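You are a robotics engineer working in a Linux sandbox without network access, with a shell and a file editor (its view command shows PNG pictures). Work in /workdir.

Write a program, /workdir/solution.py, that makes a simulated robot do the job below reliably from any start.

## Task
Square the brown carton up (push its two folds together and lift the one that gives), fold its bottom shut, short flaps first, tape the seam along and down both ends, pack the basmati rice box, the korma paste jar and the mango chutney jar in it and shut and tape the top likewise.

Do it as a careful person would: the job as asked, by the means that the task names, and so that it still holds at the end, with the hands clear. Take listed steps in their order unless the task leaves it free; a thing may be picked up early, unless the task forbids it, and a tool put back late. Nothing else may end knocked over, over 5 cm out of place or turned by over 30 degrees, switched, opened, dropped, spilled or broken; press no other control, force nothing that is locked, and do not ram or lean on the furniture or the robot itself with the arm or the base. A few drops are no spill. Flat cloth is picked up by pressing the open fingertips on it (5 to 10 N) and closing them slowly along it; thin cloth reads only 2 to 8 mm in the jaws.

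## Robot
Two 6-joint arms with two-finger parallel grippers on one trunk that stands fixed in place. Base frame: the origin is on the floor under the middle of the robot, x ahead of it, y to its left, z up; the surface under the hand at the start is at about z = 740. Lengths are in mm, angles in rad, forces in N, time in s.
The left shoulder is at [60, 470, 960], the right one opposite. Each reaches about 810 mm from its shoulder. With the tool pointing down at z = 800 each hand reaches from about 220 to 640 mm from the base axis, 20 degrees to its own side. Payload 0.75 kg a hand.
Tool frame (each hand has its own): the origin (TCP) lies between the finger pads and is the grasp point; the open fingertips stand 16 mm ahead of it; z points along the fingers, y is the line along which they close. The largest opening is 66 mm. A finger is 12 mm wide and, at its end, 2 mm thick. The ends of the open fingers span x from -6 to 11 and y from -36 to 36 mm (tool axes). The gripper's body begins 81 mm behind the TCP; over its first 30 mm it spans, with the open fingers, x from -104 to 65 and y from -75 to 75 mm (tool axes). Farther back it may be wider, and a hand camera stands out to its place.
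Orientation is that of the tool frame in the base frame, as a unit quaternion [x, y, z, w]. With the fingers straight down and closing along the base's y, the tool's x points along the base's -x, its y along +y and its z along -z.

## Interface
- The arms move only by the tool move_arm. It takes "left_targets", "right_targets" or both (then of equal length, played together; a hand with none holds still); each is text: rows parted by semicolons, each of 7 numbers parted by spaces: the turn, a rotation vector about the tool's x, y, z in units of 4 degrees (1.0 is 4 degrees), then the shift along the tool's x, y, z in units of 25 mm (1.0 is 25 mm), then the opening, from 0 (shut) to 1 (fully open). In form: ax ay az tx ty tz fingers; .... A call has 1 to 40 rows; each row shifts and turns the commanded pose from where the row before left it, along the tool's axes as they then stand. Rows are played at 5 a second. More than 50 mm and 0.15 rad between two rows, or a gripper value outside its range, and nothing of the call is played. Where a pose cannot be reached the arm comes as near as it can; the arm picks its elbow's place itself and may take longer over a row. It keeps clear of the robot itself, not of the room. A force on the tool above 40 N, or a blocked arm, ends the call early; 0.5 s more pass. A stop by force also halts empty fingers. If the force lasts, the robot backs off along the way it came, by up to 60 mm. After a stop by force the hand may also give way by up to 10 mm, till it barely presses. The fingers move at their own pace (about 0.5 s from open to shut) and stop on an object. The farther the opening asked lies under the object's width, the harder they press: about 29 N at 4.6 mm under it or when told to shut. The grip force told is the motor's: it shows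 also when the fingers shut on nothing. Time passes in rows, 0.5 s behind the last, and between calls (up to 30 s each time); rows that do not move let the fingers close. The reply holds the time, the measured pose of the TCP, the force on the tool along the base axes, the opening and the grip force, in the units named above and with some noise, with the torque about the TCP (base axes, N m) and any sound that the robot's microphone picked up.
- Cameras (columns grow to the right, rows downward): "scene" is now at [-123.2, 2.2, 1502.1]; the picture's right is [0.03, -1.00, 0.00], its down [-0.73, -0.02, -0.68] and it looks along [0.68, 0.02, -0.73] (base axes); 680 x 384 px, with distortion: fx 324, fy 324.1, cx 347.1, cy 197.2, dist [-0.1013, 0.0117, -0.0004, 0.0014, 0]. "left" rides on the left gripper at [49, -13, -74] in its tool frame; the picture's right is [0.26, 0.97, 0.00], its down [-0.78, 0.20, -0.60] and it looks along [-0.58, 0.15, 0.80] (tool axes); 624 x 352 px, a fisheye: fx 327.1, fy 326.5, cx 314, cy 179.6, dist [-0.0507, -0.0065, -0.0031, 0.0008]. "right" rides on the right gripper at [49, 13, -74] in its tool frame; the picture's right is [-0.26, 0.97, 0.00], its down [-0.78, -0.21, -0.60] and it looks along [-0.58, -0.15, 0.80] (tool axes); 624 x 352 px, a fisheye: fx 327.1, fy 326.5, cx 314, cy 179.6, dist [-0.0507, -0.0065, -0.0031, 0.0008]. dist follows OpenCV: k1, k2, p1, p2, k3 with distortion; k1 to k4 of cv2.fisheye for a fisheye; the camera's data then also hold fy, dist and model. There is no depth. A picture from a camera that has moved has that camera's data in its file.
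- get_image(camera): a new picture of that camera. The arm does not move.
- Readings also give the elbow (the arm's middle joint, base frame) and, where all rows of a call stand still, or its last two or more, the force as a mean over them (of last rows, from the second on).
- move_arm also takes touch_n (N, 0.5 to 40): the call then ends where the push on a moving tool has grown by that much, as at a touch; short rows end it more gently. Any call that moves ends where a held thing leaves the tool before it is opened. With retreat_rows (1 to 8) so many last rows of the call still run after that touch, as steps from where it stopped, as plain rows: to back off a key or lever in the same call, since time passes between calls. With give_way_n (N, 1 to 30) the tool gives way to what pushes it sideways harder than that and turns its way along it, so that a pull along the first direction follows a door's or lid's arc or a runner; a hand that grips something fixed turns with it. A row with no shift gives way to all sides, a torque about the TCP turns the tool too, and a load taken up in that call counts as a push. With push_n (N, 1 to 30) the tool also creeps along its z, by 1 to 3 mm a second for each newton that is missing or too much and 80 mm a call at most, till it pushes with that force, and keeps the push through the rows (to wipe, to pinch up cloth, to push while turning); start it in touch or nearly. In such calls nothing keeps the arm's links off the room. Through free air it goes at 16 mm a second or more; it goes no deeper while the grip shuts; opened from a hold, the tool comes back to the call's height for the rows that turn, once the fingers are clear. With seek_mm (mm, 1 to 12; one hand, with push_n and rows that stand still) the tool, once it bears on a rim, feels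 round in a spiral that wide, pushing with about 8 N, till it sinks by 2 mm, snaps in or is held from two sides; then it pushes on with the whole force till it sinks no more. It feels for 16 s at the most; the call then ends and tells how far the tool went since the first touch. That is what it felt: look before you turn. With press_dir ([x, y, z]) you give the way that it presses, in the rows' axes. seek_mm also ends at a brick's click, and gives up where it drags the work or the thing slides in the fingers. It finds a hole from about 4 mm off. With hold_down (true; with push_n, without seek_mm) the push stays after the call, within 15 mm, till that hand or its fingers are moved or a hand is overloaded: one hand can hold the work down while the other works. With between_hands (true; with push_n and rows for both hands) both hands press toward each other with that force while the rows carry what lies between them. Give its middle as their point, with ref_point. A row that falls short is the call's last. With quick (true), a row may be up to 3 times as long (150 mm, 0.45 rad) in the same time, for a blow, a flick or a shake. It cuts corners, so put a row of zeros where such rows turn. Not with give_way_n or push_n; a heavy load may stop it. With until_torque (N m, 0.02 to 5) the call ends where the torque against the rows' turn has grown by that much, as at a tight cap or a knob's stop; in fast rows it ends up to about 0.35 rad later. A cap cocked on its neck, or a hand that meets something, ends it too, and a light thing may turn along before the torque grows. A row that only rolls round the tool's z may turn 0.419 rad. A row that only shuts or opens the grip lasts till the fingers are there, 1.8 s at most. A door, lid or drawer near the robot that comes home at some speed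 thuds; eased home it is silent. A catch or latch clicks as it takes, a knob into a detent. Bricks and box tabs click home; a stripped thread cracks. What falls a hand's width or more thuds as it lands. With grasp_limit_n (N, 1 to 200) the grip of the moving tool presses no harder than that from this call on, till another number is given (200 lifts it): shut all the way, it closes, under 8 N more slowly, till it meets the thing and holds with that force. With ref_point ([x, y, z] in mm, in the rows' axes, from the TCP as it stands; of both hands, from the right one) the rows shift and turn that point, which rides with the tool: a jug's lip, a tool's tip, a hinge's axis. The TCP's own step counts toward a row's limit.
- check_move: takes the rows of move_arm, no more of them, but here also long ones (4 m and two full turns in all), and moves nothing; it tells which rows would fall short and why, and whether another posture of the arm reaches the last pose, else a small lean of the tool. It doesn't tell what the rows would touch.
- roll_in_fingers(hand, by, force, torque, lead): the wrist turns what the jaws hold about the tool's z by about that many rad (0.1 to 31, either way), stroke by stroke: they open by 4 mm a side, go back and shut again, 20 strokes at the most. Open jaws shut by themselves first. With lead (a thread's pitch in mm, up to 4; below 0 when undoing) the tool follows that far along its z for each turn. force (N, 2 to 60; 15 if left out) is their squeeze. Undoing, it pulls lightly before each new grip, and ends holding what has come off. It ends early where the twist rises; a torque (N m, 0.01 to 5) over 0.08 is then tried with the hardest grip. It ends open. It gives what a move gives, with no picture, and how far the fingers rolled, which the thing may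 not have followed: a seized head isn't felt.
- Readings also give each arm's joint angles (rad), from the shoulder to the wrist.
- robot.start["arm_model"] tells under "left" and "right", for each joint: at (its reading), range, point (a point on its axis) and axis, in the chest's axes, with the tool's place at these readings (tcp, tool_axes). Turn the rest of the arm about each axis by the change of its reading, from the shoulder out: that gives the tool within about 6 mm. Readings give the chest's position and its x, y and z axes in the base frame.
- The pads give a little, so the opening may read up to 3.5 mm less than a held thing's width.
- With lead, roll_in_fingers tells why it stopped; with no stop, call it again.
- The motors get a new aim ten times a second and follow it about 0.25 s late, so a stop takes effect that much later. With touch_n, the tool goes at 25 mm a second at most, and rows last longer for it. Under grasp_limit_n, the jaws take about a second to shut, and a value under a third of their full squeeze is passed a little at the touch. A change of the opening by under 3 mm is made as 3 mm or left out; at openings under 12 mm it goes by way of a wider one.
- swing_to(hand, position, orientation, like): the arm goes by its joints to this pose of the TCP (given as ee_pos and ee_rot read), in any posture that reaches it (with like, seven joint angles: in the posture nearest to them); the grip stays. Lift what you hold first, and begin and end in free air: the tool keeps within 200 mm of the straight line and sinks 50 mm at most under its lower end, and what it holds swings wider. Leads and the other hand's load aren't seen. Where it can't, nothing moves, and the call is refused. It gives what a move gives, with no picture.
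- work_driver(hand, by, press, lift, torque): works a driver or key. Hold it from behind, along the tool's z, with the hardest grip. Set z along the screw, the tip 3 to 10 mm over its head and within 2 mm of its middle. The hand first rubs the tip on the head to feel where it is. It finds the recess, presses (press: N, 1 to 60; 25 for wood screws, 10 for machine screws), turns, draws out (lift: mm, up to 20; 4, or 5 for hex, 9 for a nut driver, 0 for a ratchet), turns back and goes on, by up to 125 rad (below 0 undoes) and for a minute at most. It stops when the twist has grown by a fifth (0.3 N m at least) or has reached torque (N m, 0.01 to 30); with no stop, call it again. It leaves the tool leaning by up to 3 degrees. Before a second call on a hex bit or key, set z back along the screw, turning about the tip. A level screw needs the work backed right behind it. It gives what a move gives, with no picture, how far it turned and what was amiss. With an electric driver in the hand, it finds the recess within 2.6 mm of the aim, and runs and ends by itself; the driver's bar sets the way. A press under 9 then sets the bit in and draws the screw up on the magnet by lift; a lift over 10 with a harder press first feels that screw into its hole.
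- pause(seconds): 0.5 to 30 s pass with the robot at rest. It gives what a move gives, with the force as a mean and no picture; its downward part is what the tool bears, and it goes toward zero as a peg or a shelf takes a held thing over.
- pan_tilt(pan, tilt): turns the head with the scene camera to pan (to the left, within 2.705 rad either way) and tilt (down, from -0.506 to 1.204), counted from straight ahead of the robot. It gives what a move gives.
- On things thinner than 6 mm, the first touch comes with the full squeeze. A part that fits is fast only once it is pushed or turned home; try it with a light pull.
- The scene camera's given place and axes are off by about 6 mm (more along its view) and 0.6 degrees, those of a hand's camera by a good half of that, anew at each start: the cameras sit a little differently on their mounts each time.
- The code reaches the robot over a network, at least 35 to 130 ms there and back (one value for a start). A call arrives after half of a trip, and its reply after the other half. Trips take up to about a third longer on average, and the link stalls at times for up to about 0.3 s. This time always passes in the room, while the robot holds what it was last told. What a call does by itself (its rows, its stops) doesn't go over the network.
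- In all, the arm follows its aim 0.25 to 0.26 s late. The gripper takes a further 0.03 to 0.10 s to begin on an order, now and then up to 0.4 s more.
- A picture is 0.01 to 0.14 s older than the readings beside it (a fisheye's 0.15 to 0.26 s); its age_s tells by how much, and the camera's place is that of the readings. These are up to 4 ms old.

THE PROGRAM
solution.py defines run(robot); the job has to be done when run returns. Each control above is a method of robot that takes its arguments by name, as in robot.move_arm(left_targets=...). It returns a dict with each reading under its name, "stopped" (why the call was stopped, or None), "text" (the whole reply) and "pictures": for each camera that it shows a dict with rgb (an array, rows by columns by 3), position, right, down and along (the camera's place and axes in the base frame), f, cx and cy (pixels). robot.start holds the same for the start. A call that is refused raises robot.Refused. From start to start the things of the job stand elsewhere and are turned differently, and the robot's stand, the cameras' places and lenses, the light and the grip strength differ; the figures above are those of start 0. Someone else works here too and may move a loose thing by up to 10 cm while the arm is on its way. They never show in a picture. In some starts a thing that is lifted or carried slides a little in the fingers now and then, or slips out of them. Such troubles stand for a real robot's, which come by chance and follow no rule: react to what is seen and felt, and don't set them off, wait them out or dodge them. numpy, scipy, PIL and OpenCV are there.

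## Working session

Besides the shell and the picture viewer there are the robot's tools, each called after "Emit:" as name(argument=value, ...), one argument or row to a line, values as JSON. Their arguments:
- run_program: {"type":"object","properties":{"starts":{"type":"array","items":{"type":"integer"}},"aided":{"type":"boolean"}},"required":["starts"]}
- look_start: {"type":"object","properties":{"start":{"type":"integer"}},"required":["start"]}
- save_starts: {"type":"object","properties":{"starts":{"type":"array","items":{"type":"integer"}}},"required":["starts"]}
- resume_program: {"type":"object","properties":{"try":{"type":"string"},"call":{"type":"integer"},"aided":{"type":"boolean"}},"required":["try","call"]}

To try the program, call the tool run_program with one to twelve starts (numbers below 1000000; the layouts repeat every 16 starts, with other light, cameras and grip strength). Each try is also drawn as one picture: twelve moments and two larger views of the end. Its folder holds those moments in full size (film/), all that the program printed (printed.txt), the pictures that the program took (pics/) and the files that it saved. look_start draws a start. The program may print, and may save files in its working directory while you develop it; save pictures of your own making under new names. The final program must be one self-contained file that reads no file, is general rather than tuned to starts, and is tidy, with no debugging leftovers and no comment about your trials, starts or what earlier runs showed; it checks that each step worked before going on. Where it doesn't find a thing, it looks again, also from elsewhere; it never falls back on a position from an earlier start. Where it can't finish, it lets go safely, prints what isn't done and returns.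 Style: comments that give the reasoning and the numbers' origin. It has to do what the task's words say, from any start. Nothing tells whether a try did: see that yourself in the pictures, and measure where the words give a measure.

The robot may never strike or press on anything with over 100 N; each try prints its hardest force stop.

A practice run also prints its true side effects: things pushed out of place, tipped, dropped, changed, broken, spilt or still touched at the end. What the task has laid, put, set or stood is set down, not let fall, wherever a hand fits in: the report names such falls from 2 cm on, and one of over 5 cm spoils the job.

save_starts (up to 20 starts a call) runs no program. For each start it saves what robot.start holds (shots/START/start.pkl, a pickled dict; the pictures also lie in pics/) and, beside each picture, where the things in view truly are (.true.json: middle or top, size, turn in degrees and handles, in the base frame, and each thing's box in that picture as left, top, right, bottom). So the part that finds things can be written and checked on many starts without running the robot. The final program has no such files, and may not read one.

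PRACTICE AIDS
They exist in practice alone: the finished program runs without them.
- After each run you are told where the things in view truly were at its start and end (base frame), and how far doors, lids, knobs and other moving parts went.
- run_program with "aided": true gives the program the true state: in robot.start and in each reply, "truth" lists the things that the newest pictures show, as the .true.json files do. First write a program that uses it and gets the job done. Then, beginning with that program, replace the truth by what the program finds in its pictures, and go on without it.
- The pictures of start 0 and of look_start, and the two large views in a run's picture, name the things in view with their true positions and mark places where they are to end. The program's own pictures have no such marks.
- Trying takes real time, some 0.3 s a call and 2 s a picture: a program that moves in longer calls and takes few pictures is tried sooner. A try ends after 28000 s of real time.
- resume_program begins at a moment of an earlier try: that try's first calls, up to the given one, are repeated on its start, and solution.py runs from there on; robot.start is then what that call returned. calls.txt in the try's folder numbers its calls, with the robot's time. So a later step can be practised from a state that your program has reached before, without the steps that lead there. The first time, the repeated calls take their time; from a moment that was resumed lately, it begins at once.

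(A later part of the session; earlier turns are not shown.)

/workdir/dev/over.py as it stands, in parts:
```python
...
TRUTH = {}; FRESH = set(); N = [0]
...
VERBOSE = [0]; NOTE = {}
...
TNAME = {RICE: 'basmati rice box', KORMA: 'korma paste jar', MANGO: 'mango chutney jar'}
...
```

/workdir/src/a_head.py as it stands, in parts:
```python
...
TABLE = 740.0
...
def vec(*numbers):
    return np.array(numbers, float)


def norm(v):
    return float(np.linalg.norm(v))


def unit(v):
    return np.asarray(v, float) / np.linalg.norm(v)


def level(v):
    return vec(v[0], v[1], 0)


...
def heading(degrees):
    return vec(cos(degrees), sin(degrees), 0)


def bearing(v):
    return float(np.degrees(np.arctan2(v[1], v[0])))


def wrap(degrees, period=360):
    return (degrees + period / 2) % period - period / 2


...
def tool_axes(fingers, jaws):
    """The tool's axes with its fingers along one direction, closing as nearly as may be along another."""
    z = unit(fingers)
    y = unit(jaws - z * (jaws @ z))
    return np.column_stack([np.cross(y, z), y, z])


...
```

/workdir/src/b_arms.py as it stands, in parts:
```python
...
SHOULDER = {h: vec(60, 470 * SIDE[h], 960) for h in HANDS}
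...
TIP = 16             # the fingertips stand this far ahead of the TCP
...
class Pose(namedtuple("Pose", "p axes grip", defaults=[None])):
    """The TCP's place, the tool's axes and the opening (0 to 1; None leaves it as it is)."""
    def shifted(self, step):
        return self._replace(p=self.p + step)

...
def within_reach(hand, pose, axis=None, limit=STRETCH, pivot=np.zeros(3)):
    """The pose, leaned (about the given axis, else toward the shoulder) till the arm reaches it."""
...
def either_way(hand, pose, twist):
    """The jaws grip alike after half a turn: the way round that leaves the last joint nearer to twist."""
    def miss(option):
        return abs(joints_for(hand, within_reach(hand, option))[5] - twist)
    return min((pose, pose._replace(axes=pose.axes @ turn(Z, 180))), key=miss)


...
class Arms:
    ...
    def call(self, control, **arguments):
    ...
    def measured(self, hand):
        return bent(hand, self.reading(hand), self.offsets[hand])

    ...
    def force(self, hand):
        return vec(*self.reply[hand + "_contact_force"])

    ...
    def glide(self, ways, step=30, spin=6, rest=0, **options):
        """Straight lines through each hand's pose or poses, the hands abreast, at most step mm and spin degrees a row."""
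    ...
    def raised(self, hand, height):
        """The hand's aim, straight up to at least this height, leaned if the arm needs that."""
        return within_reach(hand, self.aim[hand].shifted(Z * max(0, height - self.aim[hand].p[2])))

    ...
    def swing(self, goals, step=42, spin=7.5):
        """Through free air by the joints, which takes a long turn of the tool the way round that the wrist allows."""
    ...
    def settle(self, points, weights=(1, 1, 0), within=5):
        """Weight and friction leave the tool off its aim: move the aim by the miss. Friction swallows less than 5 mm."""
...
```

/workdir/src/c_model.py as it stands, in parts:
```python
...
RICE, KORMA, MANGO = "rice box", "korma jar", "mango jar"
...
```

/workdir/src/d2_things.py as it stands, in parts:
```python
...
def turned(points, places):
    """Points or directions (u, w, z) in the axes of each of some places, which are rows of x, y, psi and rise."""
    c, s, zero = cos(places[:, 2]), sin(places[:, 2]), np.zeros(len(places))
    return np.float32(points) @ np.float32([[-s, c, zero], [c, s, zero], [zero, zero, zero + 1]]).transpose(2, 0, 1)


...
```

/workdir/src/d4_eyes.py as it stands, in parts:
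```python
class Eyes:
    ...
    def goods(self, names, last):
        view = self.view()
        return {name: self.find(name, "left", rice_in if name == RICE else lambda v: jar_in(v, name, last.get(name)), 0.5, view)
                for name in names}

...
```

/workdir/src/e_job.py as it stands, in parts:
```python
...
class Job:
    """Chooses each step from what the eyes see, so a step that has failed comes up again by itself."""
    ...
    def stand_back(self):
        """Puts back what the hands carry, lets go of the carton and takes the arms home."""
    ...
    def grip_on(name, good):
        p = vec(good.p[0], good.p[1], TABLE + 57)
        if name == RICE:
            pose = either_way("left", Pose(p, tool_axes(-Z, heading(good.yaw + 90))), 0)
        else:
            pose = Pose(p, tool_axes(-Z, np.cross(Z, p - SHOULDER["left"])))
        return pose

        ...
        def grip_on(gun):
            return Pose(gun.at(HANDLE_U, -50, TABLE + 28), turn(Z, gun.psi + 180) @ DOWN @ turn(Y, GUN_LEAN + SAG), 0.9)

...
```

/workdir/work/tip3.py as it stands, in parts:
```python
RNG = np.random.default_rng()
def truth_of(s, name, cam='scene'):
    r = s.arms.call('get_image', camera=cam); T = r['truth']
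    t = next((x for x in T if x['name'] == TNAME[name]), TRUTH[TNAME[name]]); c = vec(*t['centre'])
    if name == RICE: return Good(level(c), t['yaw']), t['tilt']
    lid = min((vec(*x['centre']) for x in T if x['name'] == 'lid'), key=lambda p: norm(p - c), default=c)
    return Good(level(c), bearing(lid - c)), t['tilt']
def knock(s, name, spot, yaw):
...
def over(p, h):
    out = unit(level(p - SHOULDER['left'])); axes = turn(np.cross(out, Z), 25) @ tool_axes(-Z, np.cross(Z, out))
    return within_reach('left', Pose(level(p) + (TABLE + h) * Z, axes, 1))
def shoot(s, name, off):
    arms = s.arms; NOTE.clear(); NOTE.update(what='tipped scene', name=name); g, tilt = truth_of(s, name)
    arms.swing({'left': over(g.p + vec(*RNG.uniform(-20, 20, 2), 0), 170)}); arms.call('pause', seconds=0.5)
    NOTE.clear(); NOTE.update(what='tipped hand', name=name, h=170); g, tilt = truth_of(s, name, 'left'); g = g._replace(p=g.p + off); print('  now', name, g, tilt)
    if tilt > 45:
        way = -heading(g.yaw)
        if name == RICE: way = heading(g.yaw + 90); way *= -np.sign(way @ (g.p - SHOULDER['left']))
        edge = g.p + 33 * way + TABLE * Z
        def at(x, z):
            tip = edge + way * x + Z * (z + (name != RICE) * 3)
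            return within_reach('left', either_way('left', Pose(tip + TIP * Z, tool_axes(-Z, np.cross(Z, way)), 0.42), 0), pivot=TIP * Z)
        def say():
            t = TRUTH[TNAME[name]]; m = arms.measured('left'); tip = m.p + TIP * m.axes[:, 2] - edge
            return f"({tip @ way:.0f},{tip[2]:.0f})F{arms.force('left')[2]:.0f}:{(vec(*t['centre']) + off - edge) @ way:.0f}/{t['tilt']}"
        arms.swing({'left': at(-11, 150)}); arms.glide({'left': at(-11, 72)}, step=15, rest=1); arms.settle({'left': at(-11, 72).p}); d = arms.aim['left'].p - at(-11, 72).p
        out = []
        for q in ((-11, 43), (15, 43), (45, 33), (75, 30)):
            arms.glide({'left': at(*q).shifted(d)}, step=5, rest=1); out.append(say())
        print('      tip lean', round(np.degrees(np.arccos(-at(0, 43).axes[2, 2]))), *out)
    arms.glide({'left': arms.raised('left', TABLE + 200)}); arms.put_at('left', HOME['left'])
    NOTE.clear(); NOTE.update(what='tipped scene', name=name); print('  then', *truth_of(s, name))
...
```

Emit:
run_program(
  starts=[43,44,50,53,57,62,67],
  aided=true,
)

```text
start 43: the program ran to its end; ended at 192 s after 104 calls; force stops 0; side effects: none; picture: runs/143_start43/film.png
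truly, at the start (base frame, mm): brown carton middle [362.0, -162.0, 742.0], turned -69.0 degrees; basmati rice box middle [507.0, 96.0, 773.0], turned 36.0 degrees; brown carton inside top [320.0, -178.0, 818.0], turned -69.0 degrees; korma paste jar middle [386.0, 29.0, 773.0], turned -58.0 degrees; mango chutney jar middle [531.0, 242.0, 773.0], turned -148.0 degrees; lid middle [386.0, 29.0, 802.0], turned -58.0 degrees; lid middle [531.0, 242.0, 802.0], turned -148.0 degrees; gold star middle [445.0, 295.0, 777.0], turned -90.0 degrees; brown carton left bottom flap middle [270.0, -159.0, 748.0], turned to 0.0 degrees (shut 90.0, open 0.0); brown carton left wall middle [349.0, -129.0, 748.0], turned to 2.0 degrees (shut 90.0, open 0.0); brown carton front bottom flap middle [279.0, -194.0, 742.0], turned to 0.0 degrees (shut 90.0, open 0.0); wooden bead middle [380.0, 356.0, 752.0], turned 90.0 degrees; brown carton left top flap middle [429.0, -99.0, 748.0], turned to 0.0 degrees (shut 90.0, open 0.0); red candle middle [532.0, 323.0, 773.0], turned 90.0 degrees; wooden bead middle [442.0, 387.0, 752.0], turned 90.0 degrees; brown carton front top flap middle [445.0, -130.0, 742.0], turned to 0.0 degrees (shut 90.0, open 0.0)
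truly, at the end (base frame, mm): basmati rice box middle [504.0, 103.0, 763.0], turned -127.0 degrees; brown carton inside top [320.0, -178.0, 819.0], turned -69.0 degrees; korma paste jar middle [489.0, 0.0, 767.0], turned -128.0 degrees; mango chutney jar middle [556.0, 219.0, 773.0], turned -178.0 degrees; wooden bead middle [380.0, 480.0, 752.0], turned 90.0 degrees; wooden bead middle [380.0, 418.0, 752.0], turned 90.0 degrees; brown carton back bottom flap middle [332.0, -334.0, 751.0], turned to 0.0 degrees (shut 90.0, open 0.0); wooden bead middle [380.0, 356.0, 752.0], turned 90.0 degrees; wooden bead middle [442.0, 449.0, 752.0], turned 90.0 degrees; wooden bead middle [442.0, 387.0, 752.0], turned 90.0 degrees; red tape gun middle [486.0, -541.0, 769.0], turned -6.0 degrees; brown carton back wall middle [415.0, -302.0, 751.0], turned to 178.0 degrees (shut 90.0, open 0.0); gold star middle [445.0, 295.0, 777.0], turned -90.0 degrees; red candle middle [532.0, 458.0, 773.0], turned 90.0 degrees; white candle middle [532.0, 413.0, 773.0], turned 90.0 degrees; white candle middle [532.0, 368.0, 773.0], turned 90.0 degrees
truly, parts that move: brown carton left bottom flap turns from 90 (shut) to 0 (open) degrees: 0 at the start, 0 to 0 on the way, 0 at the end; brown carton left wall turns from 90 (shut) to 0 (open) degrees: 2 at the start, 2 to 2 on the way, 2 at the end; brown carton front bottom flap turns from 90 (shut) to 0 (open) degrees: 0 at the start, 0 to 0 on the way, 0 at the end; brown carton left top flap turns from 90 (shut) to 0 (open) degrees: 0 at the start, 0 to 0.4 on the way, 0.4 at the end; brown carton front top flap turns from 90 (shut) to 0 (open) degrees: 0 at the start, 0 to 0 on the way, -0 at the end; brown carton back bottom flap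 turns from 90 (shut) to 0 (open) degrees: 0 at the start, 0 to 0 on the way, 0 at the end; brown carton back wall turns from 90 (shut) to 0 (open) degrees: 178 at the start, 178 to 178 on the way, 178 at the end; brown carton back top flap turns from 90 (shut) to 0 (open) degrees: 0 at the start, 0 to 0 on the way, 0 at the end

start 44: the program ran to its end; ended at 197 s after 107 calls; force stops 0; side effects: none; picture: runs/143_start44/film.png
truly, at the start (base frame, mm): brown carton middle [445.0, -205.0, 742.0], turned -90.0 degrees; basmati rice box middle [308.0, 101.0, 773.0], turned 82.0 degrees; brown carton inside top [400.0, -205.0, 818.0], turned -90.0 degrees; korma paste jar middle [505.0, 160.0, 773.0], turned 33.0 degrees; mango chutney jar middle [455.0, 0.0, 773.0], turned -84.0 degrees; brown carton left bottom flap middle [360.0, -170.0, 748.0], turned to 0.0 degrees (shut 90.0, open 0.0); brown carton front bottom flap middle [356.0, -205.0, 742.0], turned to 0.0 degrees (shut 90.0, open 0.0); brown carton left wall middle [445.0, -170.0, 748.0], turned to 2.0 degrees (shut 90.0, open 0.0); brown carton back bottom flap middle [356.0, -355.0, 751.0], turned to 0.0 degrees (shut 90.0, open 0.0); lid middle [455.0, 0.0, 802.0], turned -84.0 degrees; brown carton back wall middle [445.0, -355.0, 751.0], turned to 178.0 degrees (shut 90.0, open 0.0); brown carton left top flap middle [530.0, -170.0, 748.0], turned to 0.0 degrees (shut 90.0, open 0.0); brown carton front top flap middle [534.0, -205.0, 742.0], turned to 0.0 degrees (shut 90.0, open 0.0); lid middle [505.0, 160.0, 802.0], turned 33.0 degrees; brown carton back top flap middle [534.0, -355.0, 751.0], turned to 0.0 degrees (shut 90.0, open 0.0); gold star middle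 [445.0, 245.0, 777.0], turned -90.0 degrees
truly, at the end (base frame, mm): brown carton middle [445.0, -205.0, 742.0], turned -90.0 degrees; basmati rice box middle [319.0, 34.0, 773.0], turned 91.0 degrees; brown carton inside top [400.0, -205.0, 818.0], turned -90.0 degrees; korma paste jar middle [529.0, 127.0, 773.0], turned 13.0 degrees; mango chutney jar middle [417.0, 49.0, 767.0], turned -155.0 degrees; wooden bead middle [380.0, 430.0, 752.0], turned 90.0 degrees; brown carton back bottom flap middle [356.0, -355.0, 751.0], turned to 0.0 degrees (shut 90.0, open 0.0); wooden bead middle [380.0, 368.0, 752.0], turned 90.0 degrees; wooden bead middle [442.0, 399.0, 752.0], turned 90.0 degrees; wooden bead middle [380.0, 306.0, 752.0], turned 90.0 degrees; brown carton back wall middle [445.0, -355.0, 751.0], turned to 178.0 degrees (shut 90.0, open 0.0); wooden bead middle [442.0, 337.0, 752.0], turned 90.0 degrees; red tape gun middle [454.0, -621.0, 769.0], turned 10.0 degrees; red candle middle [532.0, 408.0, 773.0], turned 90.0 degrees; red tree stand middle [485.0, 610.0, 855.0], turned -90.0 degrees; white candle middle [532.0, 363.0, 773.0], turned 90.0 degrees
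truly, parts that move: brown carton left bottom flap turns from 90 (shut) to 0 (open) degrees: 0 at the start, 0 to 0 on the way, 0 at the end; brown carton front bottom flap turns from 90 (shut) to 0 (open) degrees: 0 at the start, 0 to 0 on the way, 0 at the end; brown carton left wall turns from 90 (shut) to 0 (open) degrees: 2 at the start, 2 to 2 on the way, 2 at the end; brown carton back bottom flap turns from 90 (shut) to 0 (open) degrees: 0 at the start, 0 to 0 on the way, 0 at the end; brown carton back wall turns from 90 (shut) to 0 (open) degrees: 178 at the start, 178 to 178 on the way, 178 at the end; brown carton left top flap turns from 90 (shut) to 0 (open) degrees: 0 at the start, 0 to 0 on the way, 0 at the end; brown carton front top flap turns from 90 (shut) to 0 (open) degrees: 0 at the start, 0 to 0 on the way, 0 at the end; brown carton back top flap turns from 90 (shut) to 0 (open) degrees: 0 at the start, 0 to 0 on the way, 0 at the end

start 50: the program ran to its end; ended at 212 s after 115 calls; force stops 0; side effects: none; picture: runs/143_start50/film.png
truly, at the start (base frame, mm): brown carton middle [401.0, -248.0, 742.0], turned -102.0 degrees; basmati rice box middle [400.0, 42.0, 773.0], turned 103.0 degrees; brown carton inside top [357.0, -239.0, 818.0], turned -102.0 degrees; korma paste jar middle [312.0, 194.0, 773.0], turned 125.0 degrees; mango chutney jar middle [545.0, 93.0, 773.0], turned -130.0 degrees; lid middle [312.0, 194.0, 802.0], turned 125.0 degrees; brown carton left bottom flap middle [325.0, -196.0, 748.0], turned to 0.0 degrees (shut 90.0, open 0.0); brown carton left wall middle [408.0, -214.0, 748.0], turned to 2.0 degrees (shut 90.0, open 0.0); brown carton front bottom flap middle [314.0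, -229.0, 742.0], turned to 0.0 degrees (shut 90.0, open 0.0); brown carton left top flap middle [491.0, -232.0, 748.0], turned to 0.0 degrees (shut 90.0, open 0.0); brown carton front top flap middle [487.0, -267.0, 742.0], turned to 0.0 degrees (shut 90.0, open 0.0); brown carton back bottom flap middle [282.0, -376.0, 751.0], turned to 0.0 degrees (shut 90.0, open 0.0); brown carton back wall middle [369.0, -395.0, 751.0], turned to 178.0 degrees (shut 90.0, open 0.0); lid middle [545.0, 93.0, 802.0], turned -130.0 degrees; gold star middle [395.0, 245.0, 777.0], turned -90.0 degrees; carton leaflet middle [660.0, -252.0, 873.0], turned -96.0 degrees
truly, at the end (base frame, mm): brown carton middle [401.0, -248.0, 742.0], turned -102.0 degrees; basmati rice box middle [399.0, 49.0, 763.0], turned 154.0 degrees; brown carton inside top [357.0, -239.0, 818.0], turned -102.0 degrees; korma paste jar middle [292.0, 205.0, 767.0], turned -85.0 degrees; mango chutney jar middle [559.0, 112.0, 773.0], turned -94.0 degrees; wooden bead middle [330.0, 430.0, 752.0], turned 90.0 degrees; brown carton back bottom flap middle [282.0, -376.0, 751.0], turned to 0.0 degrees (shut 90.0, open 0.0); brown carton back wall middle [369.0, -395.0, 751.0], turned to 178.0 degrees (shut 90.0, open 0.0); wooden bead middle [330.0, 368.0, 752.0], turned 90.0 degrees; wooden bead middle [392.0, 399.0, 752.0], turned 90.0 degrees; red candle middle [482.0, 408.0, 773.0], turned 90.0 degrees; wooden bead middle [392.0, 337.0, 752.0], turned 90.0 degrees; brown carton back top flap middle [456.0, -414.0, 751.0], turned to 0.0 degrees (shut 90.0, open 0.0); wooden bead middle [330.0, 306.0, 752.0], turned 90.0 degrees; white candle middle [482.0, 363.0, 773.0], turned 90.0 degrees; red tree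 stand middle [435.0, 610.0, 855.0], turned -90.0 degrees
truly, parts that move: brown carton left bottom flap turns from 90 (shut) to 0 (open) degrees: 0 at the start, 0 to 0 on the way, 0 at the end; brown carton left wall turns from 90 (shut) to 0 (open) degrees: 2 at the start, 2 to 2 on the way, 2 at the end; brown carton front bottom flap turns from 90 (shut) to 0 (open) degrees: 0 at the start, 0 to 0 on the way, 0 at the end; brown carton left top flap turns from 90 (shut) to 0 (open) degrees: 0 at the start, 0 to 0 on the way, 0 at the end; brown carton front top flap turns from 90 (shut) to 0 (open) degrees: 0 at the start, 0 to 0 on the way, 0 at the end; brown carton back bottom flap turns from 90 (shut) to 0 (open) degrees: 0 at the start, 0 to 0 on the way, 0 at the end; brown carton back wall turns from 90 (shut) to 0 (open) degrees: 178 at the start, 178 to 178 on the way, 178 at the end; brown carton back top flap turns from 90 (shut) to 0 (open) degrees: 0 at the start, 0 to 0 on the way, 0 at the end

start 53: the program ran to its end; ended at 239 s after 127 calls; force stops 0; side effects: none; picture: runs/143_start53/film.png
truly, at the start (base frame, mm): basmati rice box middle [664.0, 201.0, 773.0], turned -175.0 degrees; brown carton inside top [435.0, -70.0, 818.0], turned -108.0 degrees; korma paste jar middle [382.0, 108.0, 773.0], turned -79.0 degrees; mango chutney jar middle [548.0, 132.0, 773.0], turned 138.0 degrees; lid middle [382.0, 108.0, 802.0], turned -79.0 degrees; brown carton front bottom flap middle [393.0, -57.0, 742.0], turned to 0.0 degrees (shut 90.0, open 0.0); brown carton left bottom flap middle [407.0, -24.0, 748.0], turned to 0.0 degrees (shut 90.0, open 0.0); brown carton back bottom flap middle [347.0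, -200.0, 751.0], turned to 0.0 degrees (shut 90.0, open 0.0); brown carton left wall middle [488.0, -50.0, 748.0], turned to 2.0 degrees (shut 90.0, open 0.0); brown carton back wall middle [432.0, -226.0, 751.0], turned to 178.0 degrees (shut 90.0, open 0.0); lid middle [548.0, 132.0, 802.0], turned 138.0 degrees; brown carton left top flap middle [569.0, -76.0, 748.0], turned to 0.0 degrees (shut 90.0, open 0.0); brown carton front top flap middle [562.0, -110.0, 742.0], turned to 0.0 degrees (shut 90.0, open 0.0); brown carton back top flap middle [517.0, -253.0, 751.0], turned to 0.0 degrees (shut 90.0, open 0.0); gold star middle [495.0, 345.0, 777.0], turned -90.0 degrees; wooden bead middle [430.0, 406.0, 752.0], turned 90.0 degrees
truly, at the end (base frame, mm): brown carton middle [477.0, -84.0, 742.0], turned -108.0 degrees; basmati rice box middle [606.0, 267.0, 763.0], turned 73.0 degrees; brown carton inside top [435.0, -70.0, 818.0], turned -108.0 degrees; korma paste jar middle [424.0, 112.0, 773.0], turned -38.0 degrees; mango chutney jar middle [567.0, 165.0, 773.0], turned -136.0 degrees; wooden bead middle [430.0, 468.0, 752.0], turned 90.0 degrees; wooden bead middle [430.0, 406.0, 752.0], turned 90.0 degrees; wooden bead middle [430.0, 530.0, 752.0], turned 90.0 degrees; wooden bead middle [492.0, 437.0, 752.0], turned 90.0 degrees; wooden bead middle [492.0, 499.0, 752.0], turned 90.0 degrees; gold star middle [495.0, 345.0, 777.0], turned -90.0 degrees; red tape gun middle [501.0, -506.0, 769.0], turned 21.0 degrees; brown carton right bottom flap middle [341.0, -234.0, 744.0], turned to -0.0 degrees (shut 90.0, open 0.0); white candle middle [582.0, 463.0, 773.0], turned 90.0 degrees; brown carton right wall middle [422.0, -260.0, 744.0], turned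 to 2.0 degrees (shut 90.0, open 0.0); red candle middle [582.0, 508.0, 773.0], turned 90.0 degrees
truly, parts that move: brown carton front bottom flap turns from 90 (shut) to 0 (open) degrees: 0 at the start, 0 to 0 on the way, 0 at the end; brown carton left bottom flap turns from 90 (shut) to 0 (open) degrees: 0 at the start, 0 to 0 on the way, 0 at the end; brown carton back bottom flap turns from 90 (shut) to 0 (open) degrees: 0 at the start, 0 to 0 on the way, 0 at the end; brown carton left wall turns from 90 (shut) to 0 (open) degrees: 2 at the start, 2 to 2 on the way, 2 at the end; brown carton back wall turns from 90 (shut) to 0 (open) degrees: 178 at the start, 178 to 178 on the way, 178 at the end; brown carton left top flap turns from 90 (shut) to 0 (open) degrees: 0 at the start, 0 to 0 on the way, 0 at the end; brown carton front top flap turns from 90 (shut) to 0 (open) degrees: 0 at the start, 0 to 0 on the way, 0 at the end; brown carton back top flap turns from 90 (shut) to 0 (open) degrees: 0 at the start, 0 to 0 on the way, 0 at the end

start 57: the program ran to its end; ended at 239 s after 122 calls; force stops 0; side effects: none; picture: runs/143_start57/film.png
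truly, at the start (base frame, mm): basmati rice box middle [588.0, 188.0, 773.0], turned -128.0 degrees; brown carton inside top [424.0, -82.0, 818.0], turned -109.0 degrees; korma paste jar middle [471.0, 199.0, 773.0], turned 116.0 degrees; mango chutney jar middle [387.0, 139.0, 773.0], turned -82.0 degrees; lid middle [387.0, 139.0, 802.0], turned -82.0 degrees; lid middle [471.0, 199.0, 802.0], turned 116.0 degrees; brown carton back bottom flap middle [333.0, -209.0, 751.0], turned to 0.0 degrees (shut 90.0, open 0.0); brown carton front bottom flap middle [382.0, -67.0, 742.0], turned to 0.0 degrees (shut 90.0, open 0.0); brown carton left bottom flap middle [398.0, -35.0, 748.0], turned to 0.0 degrees (shut 90.0, open 0.0); brown carton back wall middle [417.0, -238.0, 751.0], turned to 178.0 degrees (shut 90.0, open 0.0); brown carton left wall middle [478.0, -63.0, 748.0], turned to 2.0 degrees (shut 90.0, open 0.0); gold star middle [445.0, 395.0, 777.0], turned -90.0 degrees; wooden bead middle [380.0, 456.0, 752.0], turned 90.0 degrees; brown carton back top flap middle [501.0, -267.0, 751.0], turned to 0.0 degrees (shut 90.0, open 0.0); brown carton left top flap middle [558.0, -91.0, 748.0], turned to 0.0 degrees (shut 90.0, open 0.0); brown carton front top flap middle [550.0, -126.0, 742.0], turned to 0.0 degrees (shut 90.0, open 0.0)
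truly, at the end (base frame, mm): brown carton middle [466.0, -97.0, 742.0], turned -109.0 degrees; basmati rice box middle [570.0, 198.0, 763.0], turned 131.0 degrees; brown carton inside top [424.0, -82.0, 818.0], turned -109.0 degrees; korma paste jar middle [475.0, 182.0, 773.0], turned 149.0 degrees; mango chutney jar middle [382.0, 90.0, 773.0], turned -138.0 degrees; wooden bead middle [380.0, 456.0, 752.0], turned 90.0 degrees; wooden bead middle [380.0, 518.0, 752.0], turned 90.0 degrees; red tape gun middle [447.0, -453.0, 769.0], turned 15.0 degrees; gold star middle [445.0, 395.0, 777.0], turned -90.0 degrees; wooden bead middle [380.0, 580.0, 752.0], turned 90.0 degrees; wooden bead middle [442.0, 487.0, 752.0], turned 90.0 degrees; wooden bead middle [442.0, 549.0, 752.0], turned 90.0 degrees; white candle middle [532.0, 468.0, 773.0], turned 90.0 degrees; white candle middle [532.0, 513.0, 773.0], turned 90.0 degrees; red candle middle [532.0, 423.0, 773.0], turned 90.0 degrees; brown carton right wall middle [405.0, -271.0, 744.0], turned to 2.0 degrees (shut 90.0, open 0.0)
truly, parts that move: brown carton back bottom flap turns from 90 (shut) to 0 (open) degrees: 0 at the start, 0 to 0 on the way, 0 at the end; brown carton front bottom flap turns from 90 (shut) to 0 (open) degrees: 0 at the start, 0 to 0 on the way, 0 at the end; brown carton left bottom flap turns from 90 (shut) to 0 (open) degrees: 0 at the start, 0 to 0 on the way, 0 at the end; brown carton back wall turns from 90 (shut) to 0 (open) degrees: 178 at the start, 178 to 178 on the way, 178 at the end; brown carton left wall turns from 90 (shut) to 0 (open) degrees: 2 at the start, 2 to 2 on the way, 2 at the end; brown carton back top flap turns from 90 (shut) to 0 (open) degrees: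 0 at the start, 0 to 0 on the way, 0 at the end; brown carton left top flap turns from 90 (shut) to 0 (open) degrees: 0 at the start, 0 to 0 on the way, 0 at the end; brown carton front top flap turns from 90 (shut) to 0 (open) degrees: 0 at the start, 0 to 0 on the way, 0 at the end

start 62: the program ran to its end; ended at 204 s after 111 calls; force stops 0; side effects: none; picture: runs/143_start62/film.png
truly, at the start (base frame, mm): brown carton middle [445.0, -105.0, 742.0], turned -90.0 degrees; basmati rice box middle [484.0, 146.0, 773.0], turned 132.0 degrees; brown carton inside top [400.0, -105.0, 818.0], turned -90.0 degrees; korma paste jar middle [313.0, 103.0, 773.0], turned 172.0 degrees; mango chutney jar middle [619.0, 138.0, 773.0], turned -79.0 degrees; lid middle [313.0, 103.0, 802.0], turned 172.0 degrees; brown carton front bottom flap middle [356.0, -105.0, 742.0], turned to 0.0 degrees (shut 90.0, open 0.0); brown carton left bottom flap middle [360.0, -70.0, 748.0], turned to 0.0 degrees (shut 90.0, open 0.0); brown carton back bottom flap middle [356.0, -255.0, 751.0], turned to 0.0 degrees (shut 90.0, open 0.0); brown carton left wall middle [445.0, -70.0, 748.0], turned to 2.0 degrees (shut 90.0, open 0.0); brown carton back wall middle [445.0, -255.0, 751.0], turned to 178.0 degrees (shut 90.0, open 0.0); brown carton left top flap middle [530.0, -70.0, 748.0], turned to 0.0 degrees (shut 90.0, open 0.0); brown carton front top flap middle [534.0, -105.0, 742.0], turned to 0.0 degrees (shut 90.0, open 0.0); brown carton back top flap middle [534.0, -255.0, 751.0], turned to 0.0 degrees (shut 90.0, open 0.0); gold star middle [445.0, 345.0, 777.0], turned -90.0 degrees; lid middle [619.0, 138.0, 802.0], turned -79.0 degrees
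truly, at the end (base frame, mm): brown carton middle [445.0, -105.0, 742.0], turned -90.0 degrees; basmati rice box middle [415.0, 178.0, 773.0], turned 67.0 degrees; brown carton inside top [400.0, -105.0, 818.0], turned -90.0 degrees; korma paste jar middle [351.0, 97.0, 773.0], turned -149.0 degrees; mango chutney jar middle [773.0, 208.0, 767.0], turned -19.0 degrees; wooden bead middle [380.0, 468.0, 752.0], turned 90.0 degrees; wooden bead middle [380.0, 530.0, 752.0], turned 90.0 degrees; wooden bead middle [380.0, 406.0, 752.0], turned 90.0 degrees; wooden bead middle [442.0, 499.0, 752.0], turned 90.0 degrees; wooden bead middle [442.0, 437.0, 752.0], turned 90.0 degrees; red tape gun middle [454.0, -521.0, 769.0], turned 10.0 degrees; gold star middle [445.0, 345.0, 777.0], turned -90.0 degrees; brown carton right bottom flap middle [360.0, -290.0, 744.0], turned to -0.0 degrees (shut 90.0, open 0.0); white candle middle [532.0, 463.0, 773.0], turned 90.0 degrees; red candle middle [532.0, 508.0, 773.0], turned 90.0 degrees; white candle middle [532.0, 418.0, 773.0], turned 90.0 degrees
truly, parts that move: brown carton front bottom flap turns from 90 (shut) to 0 (open) degrees: 0 at the start, 0 to 0 on the way, 0 at the end; brown carton left bottom flap turns from 90 (shut) to 0 (open) degrees: 0 at the start, 0 to 0 on the way, 0 at the end; brown carton back bottom flap turns from 90 (shut) to 0 (open) degrees: 0 at the start, 0 to 0 on the way, 0 at the end; brown carton left wall turns from 90 (shut) to 0 (open) degrees: 2 at the start, 2 to 2 on the way, 2 at the end; brown carton back wall turns from 90 (shut) to 0 (open) degrees: 178 at the start, 178 to 178 on the way, 178 at the end; brown carton left top flap turns from 90 (shut) to 0 (open)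 degrees: 0 at the start, 0 to 0 on the way, 0 at the end; brown carton front top flap turns from 90 (shut) to 0 (open) degrees: 0 at the start, 0 to 0 on the way, 0 at the end; brown carton back top flap turns from 90 (shut) to 0 (open) degrees: 0 at the start, 0 to 0 on the way, 0 at the end

start 67: the program ran to its end; ended at 210 s after 113 calls; force stops 0; side effects: kit paste/cap was dropped, not set down; kit paste was dropped, not set down; korma paste jar was let fall 12 cm into its place; picture: runs/143_start67/film.png
truly, at the start (base frame, mm): brown carton middle [445.0, -55.0, 742.0], turned -90.0 degrees; basmati rice box middle [561.0, 149.0, 773.0], turned 129.0 degrees; brown carton inside top [400.0, -55.0, 818.0], turned -90.0 degrees; korma paste jar middle [395.0, 218.0, 773.0], turned 142.0 degrees; mango chutney jar middle [500.0, 273.0, 773.0], turned -144.0 degrees; lid middle [500.0, 273.0, 802.0], turned -144.0 degrees; lid middle [395.0, 218.0, 802.0], turned 142.0 degrees; brown carton front bottom flap middle [356.0, -55.0, 742.0], turned to 0.0 degrees (shut 90.0, open 0.0); gold star middle [445.0, 395.0, 777.0], turned -90.0 degrees; brown carton left bottom flap middle [360.0, -20.0, 748.0], turned to 0.0 degrees (shut 90.0, open 0.0); brown carton back bottom flap middle [356.0, -205.0, 751.0], turned to 0.0 degrees (shut 90.0, open 0.0); red candle middle [532.0, 423.0, 773.0], turned 90.0 degrees; brown carton left wall middle [445.0, -20.0, 748.0], turned to 2.0 degrees (shut 90.0, open 0.0); brown carton back wall middle [445.0, -205.0, 751.0], turned to 178.0 degrees (shut 90.0, open 0.0); white candle middle [577.0, 423.0, 773.0], turned 90.0 degrees; white candle middle [532.0, 468.0, 773.0], turned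 90.0 degrees
truly, at the end (base frame, mm): brown carton middle [445.0, -55.0, 742.0], turned -90.0 degrees; basmati rice box middle [565.0, 135.0, 763.0], turned 72.0 degrees; brown carton inside top [400.0, -55.0, 818.0], turned -90.0 degrees; korma paste jar middle [363.0, 174.0, 767.0], turned 62.0 degrees; mango chutney jar middle [484.0, 282.0, 767.0], turned -141.0 degrees; wooden bead middle [380.0, 456.0, 752.0], turned 90.0 degrees; wooden bead middle [380.0, 518.0, 752.0], turned 90.0 degrees; gold star middle [445.0, 395.0, 777.0], turned -90.0 degrees; wooden bead middle [380.0, 580.0, 752.0], turned 90.0 degrees; wooden bead middle [442.0, 487.0, 752.0], turned 90.0 degrees; red tape gun middle [454.0, -471.0, 769.0], turned 10.0 degrees; wooden bead middle [442.0, 549.0, 752.0], turned 90.0 degrees; white candle middle [532.0, 468.0, 773.0], turned 90.0 degrees; lid middle [466.0, 305.0, 767.0], turned -141.0 degrees; red candle middle [532.0, 423.0, 773.0], turned 90.0 degrees; white candle middle [532.0, 513.0, 773.0], turned 90.0 degrees
truly, parts that move: brown carton front bottom flap turns from 90 (shut) to 0 (open) degrees: 0 at the start, 0 to 0 on the way, 0 at the end; brown carton left bottom flap turns from 90 (shut) to 0 (open) degrees: 0 at the start, 0 to 0 on the way, 0 at the end; brown carton back bottom flap turns from 90 (shut) to 0 (open) degrees: 0 at the start, 0 to 0 on the way, 0 at the end; brown carton left wall turns from 90 (shut) to 0 (open) degrees: 2 at the start, 2 to 2 on the way, 2 at the end; brown carton back wall turns from 90 (shut) to 0 (open) degrees: 178 at the start, 178 to 178 on the way, 178 at the end; brown carton front top flap turns from 90 (shut) to 0 (open) degrees: 0 at the start, 0 to 0 on the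 way, 0 at the end; brown carton left top flap turns from 90 (shut) to 0 (open) degrees: 0 at the start, 0 to 0 on the way, 0 at the end; brown carton back top flap turns from 90 (shut) to 0 (open) degrees: 0 at the start, 0 to 0 on the way, 0 at the end
```

```bash
cd /workdir; grep -h "now \|then \|tip \|fail" runs/143*/log.txt | sed 's/Good(p=array(//; s/, *0.\]), yaw=\(-\?[0-9]*\)[.0-9]*)/] \1/' | cut -c1-130
```

```text
  now rice box [503.5, 102.2,   0. ]), yaw=-126.0) 90
      tip lean 0 (-9,45)F10:-33/90 (12,46)F11:-20/116 (53,15)F-5:-38/90 (82,13)F-5:-38/90
  then [504., 103.] -127 90
failed the left arm cannot follow its way to [389.  26. 806.]
  now mango jar [563., 216.] 0 0
  then [556., 219.] 0 0
failed the rice box is not under the hand
  now korma jar [511., 176.] 112 90
      tip lean 0 (-12,49)F16:-33/89 (16,50)F11:-12/70 (39,27)F3:1/26 (70,26)F3:18/0
  then [529., 127.] 0 0
  now mango jar [432.,  43.] 113 90
      tip lean 7 (-3,53)F14:-30/83 (24,49)F7:-13/56 (43,25)F3:-41/90 (73,23)F2:-41/90
  then [417.,  49.] 0 90
  now rice box [399.8,  56.2,   0. ]), yaw=154.0) 90
      tip lean 0 (-11,45)F11:-33/90 (9,46)F12:-20/115 (45,28)F2:-37/90 (76,15)F-4:-37/90
  then [399.,  49.] 154 90
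failed an arm fell short of its way
  now mango jar [513., 126.] 165 90
      tip lean 7 (-4,49)F13:-30/84 (21,46)F7:-15/59 (46,29)F4:13/7 (74,22)F4:16/0
  then [559., 112.] 0 0
  now rice box [581.5, 247.8,   0. ]), yaw=71.0) 90
      tip lean 0 (-11,45)F13:-33/90 (13,45)F12:-18/119 (52,16)F-6:-40/90 (83,16)F-6:-40/90
  then [587., 231.] 70 90
  now korma jar [385., 111.] -176 90
      tip lean 0 (-11,49)F9:-33/89 (15,47)F8:-15/60 (40,29)F2:12/0 (69,24)F2:12/0
  then [424., 112.] 0 0
  now mango jar [519., 150.] -144 90
      tip lean 0 (-9,48)F12:-33/91 (4,51)F16:-26/80 (39,33)F7:-4/37 (58,31)F8:19/0
  then [567., 165.] 0 0
  now rice box [564.8, 197. ,   0. ]), yaw=131.0) 90
      tip lean 0 (-9,46)F10:-33/90 (-7,46)F9:-31/91 (46,30)F4:-32/90 (75,18)F-1:-32/90
  then [558., 198.] 128 90
  now korma jar [432., 188.] 165 90
      tip lean 0 (-11,52)F18:-32/90 (21,52)F13:-16/62 (40,29)F2:1/6 (67,27)F5:4/0
  then [471., 182.] 0 0
  now mango jar [416., 149.] 64 91
      tip lean 0 (-12,50)F13:-33/91 (-5,50)F16:-27/89 (21,48)F21:-3/89 (71,26)F2:33/0
  then [382.,  90.] 0 0
  now rice box [488.8, 147.2,   0. ]), yaw=67.0) 90
      tip lean 0 (-10,45)F13:-33/90 (8,46)F10:-17/91 (29,48)F20:-2/102 (80,17)F-4:34/166
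  then [415., 178.] 67 180
  now korma jar [309., 108.] 162 90
      tip lean 0 (-11,49)F11:-33/91 (14,49)F7:-17/62 (40,29)F2:10/9 (68,25)F2:15/0
  then [351.,  97.] 0 0
failed the left arm cannot follow its way to [560. 176. 930.]
  now rice box [543.5, 169.2,   0. ]), yaw=78.0) 90
      tip lean 0 (-10,46)F11:-34/90 (7,46)F9:-18/92 (46,31)F3:-27/90 (81,15)F-6:-27/90
  then [534., 165.] 78 90
failed the left arm cannot follow its way to [396. 221. 806.]
  now mango jar [496., 286.] 128 90
      tip lean 0 (-11,50)F14:-34/90 (17,48)F9:-16/59 (41,45)F20:-40/90 (70,45)F20:-40/90
  then [484., 282.] 128 90
```

```bash
cd /workdir; python3 - <<'E'
s=open('/workdir/work/tip3.py').read()
s=s[:s.index('def shoot')]+'''
def peek(s, name, p, off):
    s.arms.swing({'left': over(p + vec(*RNG.uniform(-20, 20, 2), 0), 170)}); s.arms.call('pause', seconds=0.5)
    NOTE.clear(); NOTE.update(what='tipped hand', name=name, h=170); g, tilt = truth_of(s, name, 'left'); return g._replace(p=g.p + off), tilt
def trial(s, name, g, off, kind):
    arms = s.arms; way = -heading(g.yaw)
    if name == RICE: way = heading(g.yaw + 90); way *= -np.sign(way @ (g.p - SHOULDER['left']))
    edge = g.p + 33 * way + TABLE * Z; side = np.cross(Z, way)
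    def at(x, z, lean=0):
        pose = either_way('left', Pose(edge + way * x + Z * (z + (name != RICE) * 3 + TIP), tool_axes(-Z, side), 0.42), 0)
        return within_reach('left', pose.turned(side, lean, TIP * Z), pivot=TIP * Z)
    def say():
        t = TRUTH[TNAME[name]]; m = arms.measured('left'); tip = m.p + TIP * m.axes[:, 2] - edge
        return f"({tip @ way:.0f},{tip[2]:.0f})F{arms.force('left')[2]:.0f}:{(vec(*t['centre']) + off - edge) @ way:.0f}/{abs(t['tilt'] - 90)}"
    x0, l0, stages = KINDS[kind]
    arms.swing({'left': at(x0, 150, l0)}); arms.glide({'left': at(x0, 72, l0)}, step=15, rest=1); arms.settle({'left': at(x0, 72, l0).p}); d = arms.aim['left'].p - at(x0, 72, l0).p
    out = []
    for step, *qs in stages:
        arms.glide({'left': [at(*q).shifted(d) for q in qs]}, step=step, spin=8, rest=1); out.append(say())
    print('      tip', name[0], kind, round(wrap(bearing(way) - bearing(SHOULDER['left'] - g.p))), 'x%+.0f' % (at(0, 40).axes[:, 0] @ way), *out, end=' ')
    arms.glide({'left': arms.raised('left', TABLE + 170)}, step=12)
KINDS = dict(arc=(-10, 20, [(6, (-10, 42, 20)), (5, (8, 42, 20), (20, 36, 20)), (5, (30, 26, 20), (40, 18, 20)), (8, (70, 28, 20))]),
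             fast=(-10, 10, [(6, (-10, 41, 10)), (49, (8, 41, 10), (54, 29, 10), (80, 32, 10))]),
             ride=(-10, 0, [(6, (-10, 40, 0)), (5, (4, 41, 14), (18, 37, 28)), (5, (30, 28, 38), (38, 19, 45)), (8, (70, 30, 45))]))
def tipping(s):
    name = RICE; VERBOSE[0] = 0
    s.goods = s.eyes.goods([name], s.goods); g = home = s.goods[name]; d = g.p - level(SHOULDER['left']); off = level(g.p - TRUTH[TNAME[name]]['centre']); tilt = 0
    for kind in list(KINDS) * 3:
        try:
            if not 45 < tilt < 135:
                s.goods[name] = g; spot = home.p - unit(d) * max(0, norm(d) - 570)
                knock(s, name, spot[:2], bearing(d) + RNG.uniform(-75, 75) + (90 if name == RICE else 0))
                NOTE.clear(); NOTE.update(what='tipped scene', name=name); g, tilt = peek(s, name, truth_of(s, name)[0].p, off)
            if 45 < tilt < 135:
                trial(s, name, g, off, kind); g, tilt = peek(s, name, g.p, off); print('UP' if not 45 < tilt < 135 else 'no')
        except Setback as x:
            print('failed', x); s.good_rest = Pose(home.p + TABLE * Z, s.grip_on(name, home).axes), 57; s.stand_back(); g, tilt = peek(s, name, truth_of(s, name)[0].p, off)
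    raise Enough
_next = Job.next_step
Job.tipping = tipping
Job.next_step = lambda s: _next(s) if not s.arms.offsets['left'].any() else s.tipping
'''
open('/workdir/work/tip4.py','w').write(s)
E
./bld x=work/tip4.py
```

```text
(no output)
```

Emit:
run_program(
  starts=[50,62,67],
  aided=true,
)

```text
start 50: the program ran to its end; ended at 461 s after 259 calls; force stops 3, the hardest at 46 N; side effects: none; picture: runs/144_start50/film.png
truly, at the start (base frame, mm): brown carton middle [401.0, -248.0, 742.0], turned -102.0 degrees; basmati rice box middle [400.0, 42.0, 773.0], turned 103.0 degrees; brown carton inside top [357.0, -239.0, 818.0], turned -102.0 degrees; korma paste jar middle [312.0, 194.0, 773.0], turned 125.0 degrees; mango chutney jar middle [545.0, 93.0, 773.0], turned -130.0 degrees; lid middle [312.0, 194.0, 802.0], turned 125.0 degrees; brown carton left bottom flap middle [325.0, -196.0, 748.0], turned to 0.0 degrees (shut 90.0, open 0.0); brown carton left wall middle [408.0, -214.0, 748.0], turned to 2.0 degrees (shut 90.0, open 0.0); brown carton front bottom flap middle [314.0, -229.0, 742.0], turned to 0.0 degrees (shut 90.0, open 0.0); brown carton left top flap middle [491.0, -232.0, 748.0], turned to 0.0 degrees (shut 90.0, open 0.0); brown carton front top flap middle [487.0, -267.0, 742.0], turned to 0.0 degrees (shut 90.0, open 0.0); brown carton back bottom flap middle [282.0, -376.0, 751.0], turned to 0.0 degrees (shut 90.0, open 0.0); brown carton back wall middle [369.0, -395.0, 751.0], turned to 178.0 degrees (shut 90.0, open 0.0); lid middle [545.0, 93.0, 802.0], turned -130.0 degrees; gold star middle [395.0, 245.0, 777.0], turned -90.0 degrees; carton leaflet middle [660.0, -252.0, 873.0],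 turned -96.0 degrees
truly, at the end (base frame, mm): brown carton middle [401.0, -248.0, 742.0], turned -102.0 degrees; basmati rice box middle [379.0, 92.0, 773.0], turned -155.0 degrees; brown carton inside top [357.0, -239.0, 818.0], turned -102.0 degrees; korma paste jar middle [312.0, 194.0, 773.0], turned 126.0 degrees; mango chutney jar middle [545.0, 93.0, 773.0], turned -130.0 degrees; lid middle [312.0, 194.0, 802.0], turned 126.0 degrees; lid middle [545.0, 93.0, 802.0], turned -130.0 degrees; gold star middle [395.0, 245.0, 777.0], turned -90.0 degrees; red candle middle [482.0, 273.0, 773.0], turned 90.0 degrees; white candle middle [527.0, 273.0, 773.0], turned 90.0 degrees; wooden bead middle [330.0, 306.0, 752.0], turned 90.0 degrees; white candle middle [482.0, 318.0, 773.0], turned 90.0 degrees; wooden bead middle [392.0, 337.0, 752.0], turned 90.0 degrees; white candle middle [527.0, 318.0, 773.0], turned 90.0 degrees; white candle middle [482.0, 363.0, 773.0], turned 90.0 degrees; candle holder middle [505.0, 340.0, 748.0], turned -90.0 degrees
truly, parts that move: brown carton left bottom flap turns from 90 (shut) to 0 (open) degrees: 0 at the start, 0 to 0 on the way, 0 at the end; brown carton left wall turns from 90 (shut) to 0 (open) degrees: 2 at the start, 2 to 2 on the way, 2 at the end; brown carton front bottom flap turns from 90 (shut) to 0 (open) degrees: 0 at the start, 0 to 0 on the way, 0 at the end; brown carton left top flap turns from 90 (shut) to 0 (open) degrees: 0 at the start, 0 to 0 on the way, 0 at the end; brown carton front top flap turns from 90 (shut) to 0 (open) degrees: 0 at the start, 0 to 0 on the way, 0 at the end; brown carton back bottom flap turns from 90 (shut) to 0 (open) degrees: 0 at the start, 0 to 0 on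 the way, 0 at the end; brown carton back wall turns from 90 (shut) to 0 (open) degrees: 178 at the start, 178 to 178 on the way, 178 at the end; brown carton back top flap turns from 90 (shut) to 0 (open) degrees: 0 at the start, 0 to 0 on the way, 0 at the end

start 62: the program ran to its end; ended at 509 s after 278 calls; force stops 0; side effects: none; picture: runs/144_start62/film.png
truly, at the start (base frame, mm): brown carton middle [445.0, -105.0, 742.0], turned -90.0 degrees; basmati rice box middle [484.0, 146.0, 773.0], turned 132.0 degrees; brown carton inside top [400.0, -105.0, 818.0], turned -90.0 degrees; korma paste jar middle [313.0, 103.0, 773.0], turned 172.0 degrees; mango chutney jar middle [619.0, 138.0, 773.0], turned -79.0 degrees; lid middle [313.0, 103.0, 802.0], turned 172.0 degrees; brown carton front bottom flap middle [356.0, -105.0, 742.0], turned to 0.0 degrees (shut 90.0, open 0.0); brown carton left bottom flap middle [360.0, -70.0, 748.0], turned to 0.0 degrees (shut 90.0, open 0.0); brown carton back bottom flap middle [356.0, -255.0, 751.0], turned to 0.0 degrees (shut 90.0, open 0.0); brown carton left wall middle [445.0, -70.0, 748.0], turned to 2.0 degrees (shut 90.0, open 0.0); brown carton back wall middle [445.0, -255.0, 751.0], turned to 178.0 degrees (shut 90.0, open 0.0); brown carton left top flap middle [530.0, -70.0, 748.0], turned to 0.0 degrees (shut 90.0, open 0.0); brown carton front top flap middle [534.0, -105.0, 742.0], turned to 0.0 degrees (shut 90.0, open 0.0); brown carton back top flap middle [534.0, -255.0, 751.0], turned to 0.0 degrees (shut 90.0, open 0.0); gold star middle [445.0, 345.0, 777.0], turned -90.0 degrees; lid middle [619.0, 138.0, 802.0], turned -79.0 degrees
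truly, at the end (base frame, mm): brown carton middle [445.0, -105.0, 742.0], turned -90.0 degrees; basmati rice box middle [486.0, 96.0, 763.0], turned -141.0 degrees; brown carton inside top [400.0, -105.0, 818.0], turned -90.0 degrees; korma paste jar middle [287.0, 92.0, 773.0], turned 173.0 degrees; mango chutney jar middle [619.0, 138.0, 773.0], turned -79.0 degrees; lid middle [619.0, 138.0, 802.0], turned -79.0 degrees; gold star middle [445.0, 345.0, 777.0], turned -90.0 degrees; lid middle [287.0, 92.0, 802.0], turned 173.0 degrees; red candle middle [532.0, 373.0, 773.0], turned 90.0 degrees; white candle middle [577.0, 373.0, 773.0], turned 90.0 degrees; brown carton left top flap middle [530.0, -70.0, 748.0], turned to 0.0 degrees (shut 90.0, open 0.0); brown carton left wall middle [445.0, -70.0, 748.0], turned to 2.0 degrees (shut 90.0, open 0.0); white candle middle [532.0, 418.0, 773.0], turned 90.0 degrees; white candle middle [577.0, 418.0, 773.0], turned 90.0 degrees; wooden bead middle [380.0, 406.0, 752.0], turned 90.0 degrees; brown carton left bottom flap middle [360.0, -70.0, 748.0], turned to 0.0 degrees (shut 90.0, open 0.0)
truly, parts that move: brown carton front bottom flap turns from 90 (shut) to 0 (open) degrees: 0 at the start, 0 to 0 on the way, 0 at the end; brown carton left bottom flap turns from 90 (shut) to 0 (open) degrees: 0 at the start, 0 to 0 on the way, 0 at the end; brown carton back bottom flap turns from 90 (shut) to 0 (open) degrees: 0 at the start, 0 to 0 on the way, 0 at the end; brown carton left wall turns from 90 (shut) to 0 (open) degrees: 2 at the start, 2 to 2 on the way, 2 at the end; brown carton back wall turns from 90 (shut) to 0 (open) degrees: 178 at the start, 178 to 178 on the way, 178 at the end; brown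 carton left top flap turns from 90 (shut) to 0 (open) degrees: 0 at the start, 0 to 0 on the way, 0 at the end; brown carton front top flap turns from 90 (shut) to 0 (open) degrees: 0 at the start, 0 to 0 on the way, 0 at the end; brown carton back top flap turns from 90 (shut) to 0 (open) degrees: 0 at the start, 0 to 0 on the way, 0 at the end

start 67: the program ran to its end; ended at 395 s after 215 calls; force stops 0; side effects: none; picture: runs/144_start67/film.png
truly, at the start (base frame, mm): brown carton middle [445.0, -55.0, 742.0], turned -90.0 degrees; basmati rice box middle [561.0, 149.0, 773.0], turned 129.0 degrees; brown carton inside top [400.0, -55.0, 818.0], turned -90.0 degrees; korma paste jar middle [395.0, 218.0, 773.0], turned 142.0 degrees; mango chutney jar middle [500.0, 273.0, 773.0], turned -144.0 degrees; lid middle [500.0, 273.0, 802.0], turned -144.0 degrees; lid middle [395.0, 218.0, 802.0], turned 142.0 degrees; brown carton front bottom flap middle [356.0, -55.0, 742.0], turned to 0.0 degrees (shut 90.0, open 0.0); gold star middle [445.0, 395.0, 777.0], turned -90.0 degrees; brown carton left bottom flap middle [360.0, -20.0, 748.0], turned to 0.0 degrees (shut 90.0, open 0.0); brown carton back bottom flap middle [356.0, -205.0, 751.0], turned to 0.0 degrees (shut 90.0, open 0.0); red candle middle [532.0, 423.0, 773.0], turned 90.0 degrees; brown carton left wall middle [445.0, -20.0, 748.0], turned to 2.0 degrees (shut 90.0, open 0.0); brown carton back wall middle [445.0, -205.0, 751.0], turned to 178.0 degrees (shut 90.0, open 0.0); white candle middle [577.0, 423.0, 773.0], turned 90.0 degrees; white candle middle [532.0, 468.0, 773.0], turned 90.0 degrees
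truly, at the end (base frame, mm): brown carton middle [445.0, -55.0, 742.0], turned -90.0 degrees; basmati rice box middle [499.0, 156.0, 773.0], turned 105.0 degrees; brown carton inside top [400.0, -55.0, 818.0], turned -90.0 degrees; korma paste jar middle [377.0, 232.0, 773.0], turned 120.0 degrees; mango chutney jar middle [500.0, 301.0, 773.0], turned -135.0 degrees; lid middle [500.0, 301.0, 802.0], turned -135.0 degrees; lid middle [377.0, 232.0, 802.0], turned 120.0 degrees; brown carton left top flap middle [530.0, -20.0, 748.0], turned to 0.0 degrees (shut 90.0, open 0.0); brown carton left wall middle [445.0, -20.0, 748.0], turned to 2.0 degrees (shut 90.0, open 0.0); brown carton front top flap middle [534.0, -55.0, 742.0], turned to 0.0 degrees (shut 90.0, open 0.0); gold star middle [445.0, 395.0, 777.0], turned -90.0 degrees; brown carton left bottom flap middle [360.0, -20.0, 748.0], turned to 0.0 degrees (shut 90.0, open 0.0); red candle middle [532.0, 423.0, 773.0], turned 90.0 degrees; white candle middle [577.0, 423.0, 773.0], turned 90.0 degrees; brown carton front bottom flap middle [356.0, -55.0, 742.0], turned to 0.0 degrees (shut 90.0, open 0.0); white candle middle [532.0, 468.0, 773.0], turned 90.0 degrees
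truly, parts that move: brown carton front bottom flap turns from 90 (shut) to 0 (open) degrees: 0 at the start, 0 to 0 on the way, 0 at the end; brown carton left bottom flap turns from 90 (shut) to 0 (open) degrees: 0 at the start, 0 to 0 on the way, 0 at the end; brown carton back bottom flap turns from 90 (shut) to 0 (open) degrees: 0 at the start, 0 to 0 on the way, 0 at the end; brown carton left wall turns from 90 (shut) to 0 (open) degrees: 2 at the start, 2 to 2 on the way, 2 at the end; brown carton back wall turns from 90 (shut) to 0 (open) degrees: 178 at the start, 178 to 178 on the way, 178 at the end; brown carton front top flap turns from 90 (shut) to 0 (open) degrees: 0 at the start, 0 to 0 on the way, 0 at the end; brown carton left top flap turns from 90 (shut) to 0 (open) degrees: 0 at the start, 0 to 0 on the way, 0 at the end; brown carton back top flap turns from 90 (shut) to 0 (open) degrees: 0 at the start, 0 to 0 on the way, 0 at the end
```

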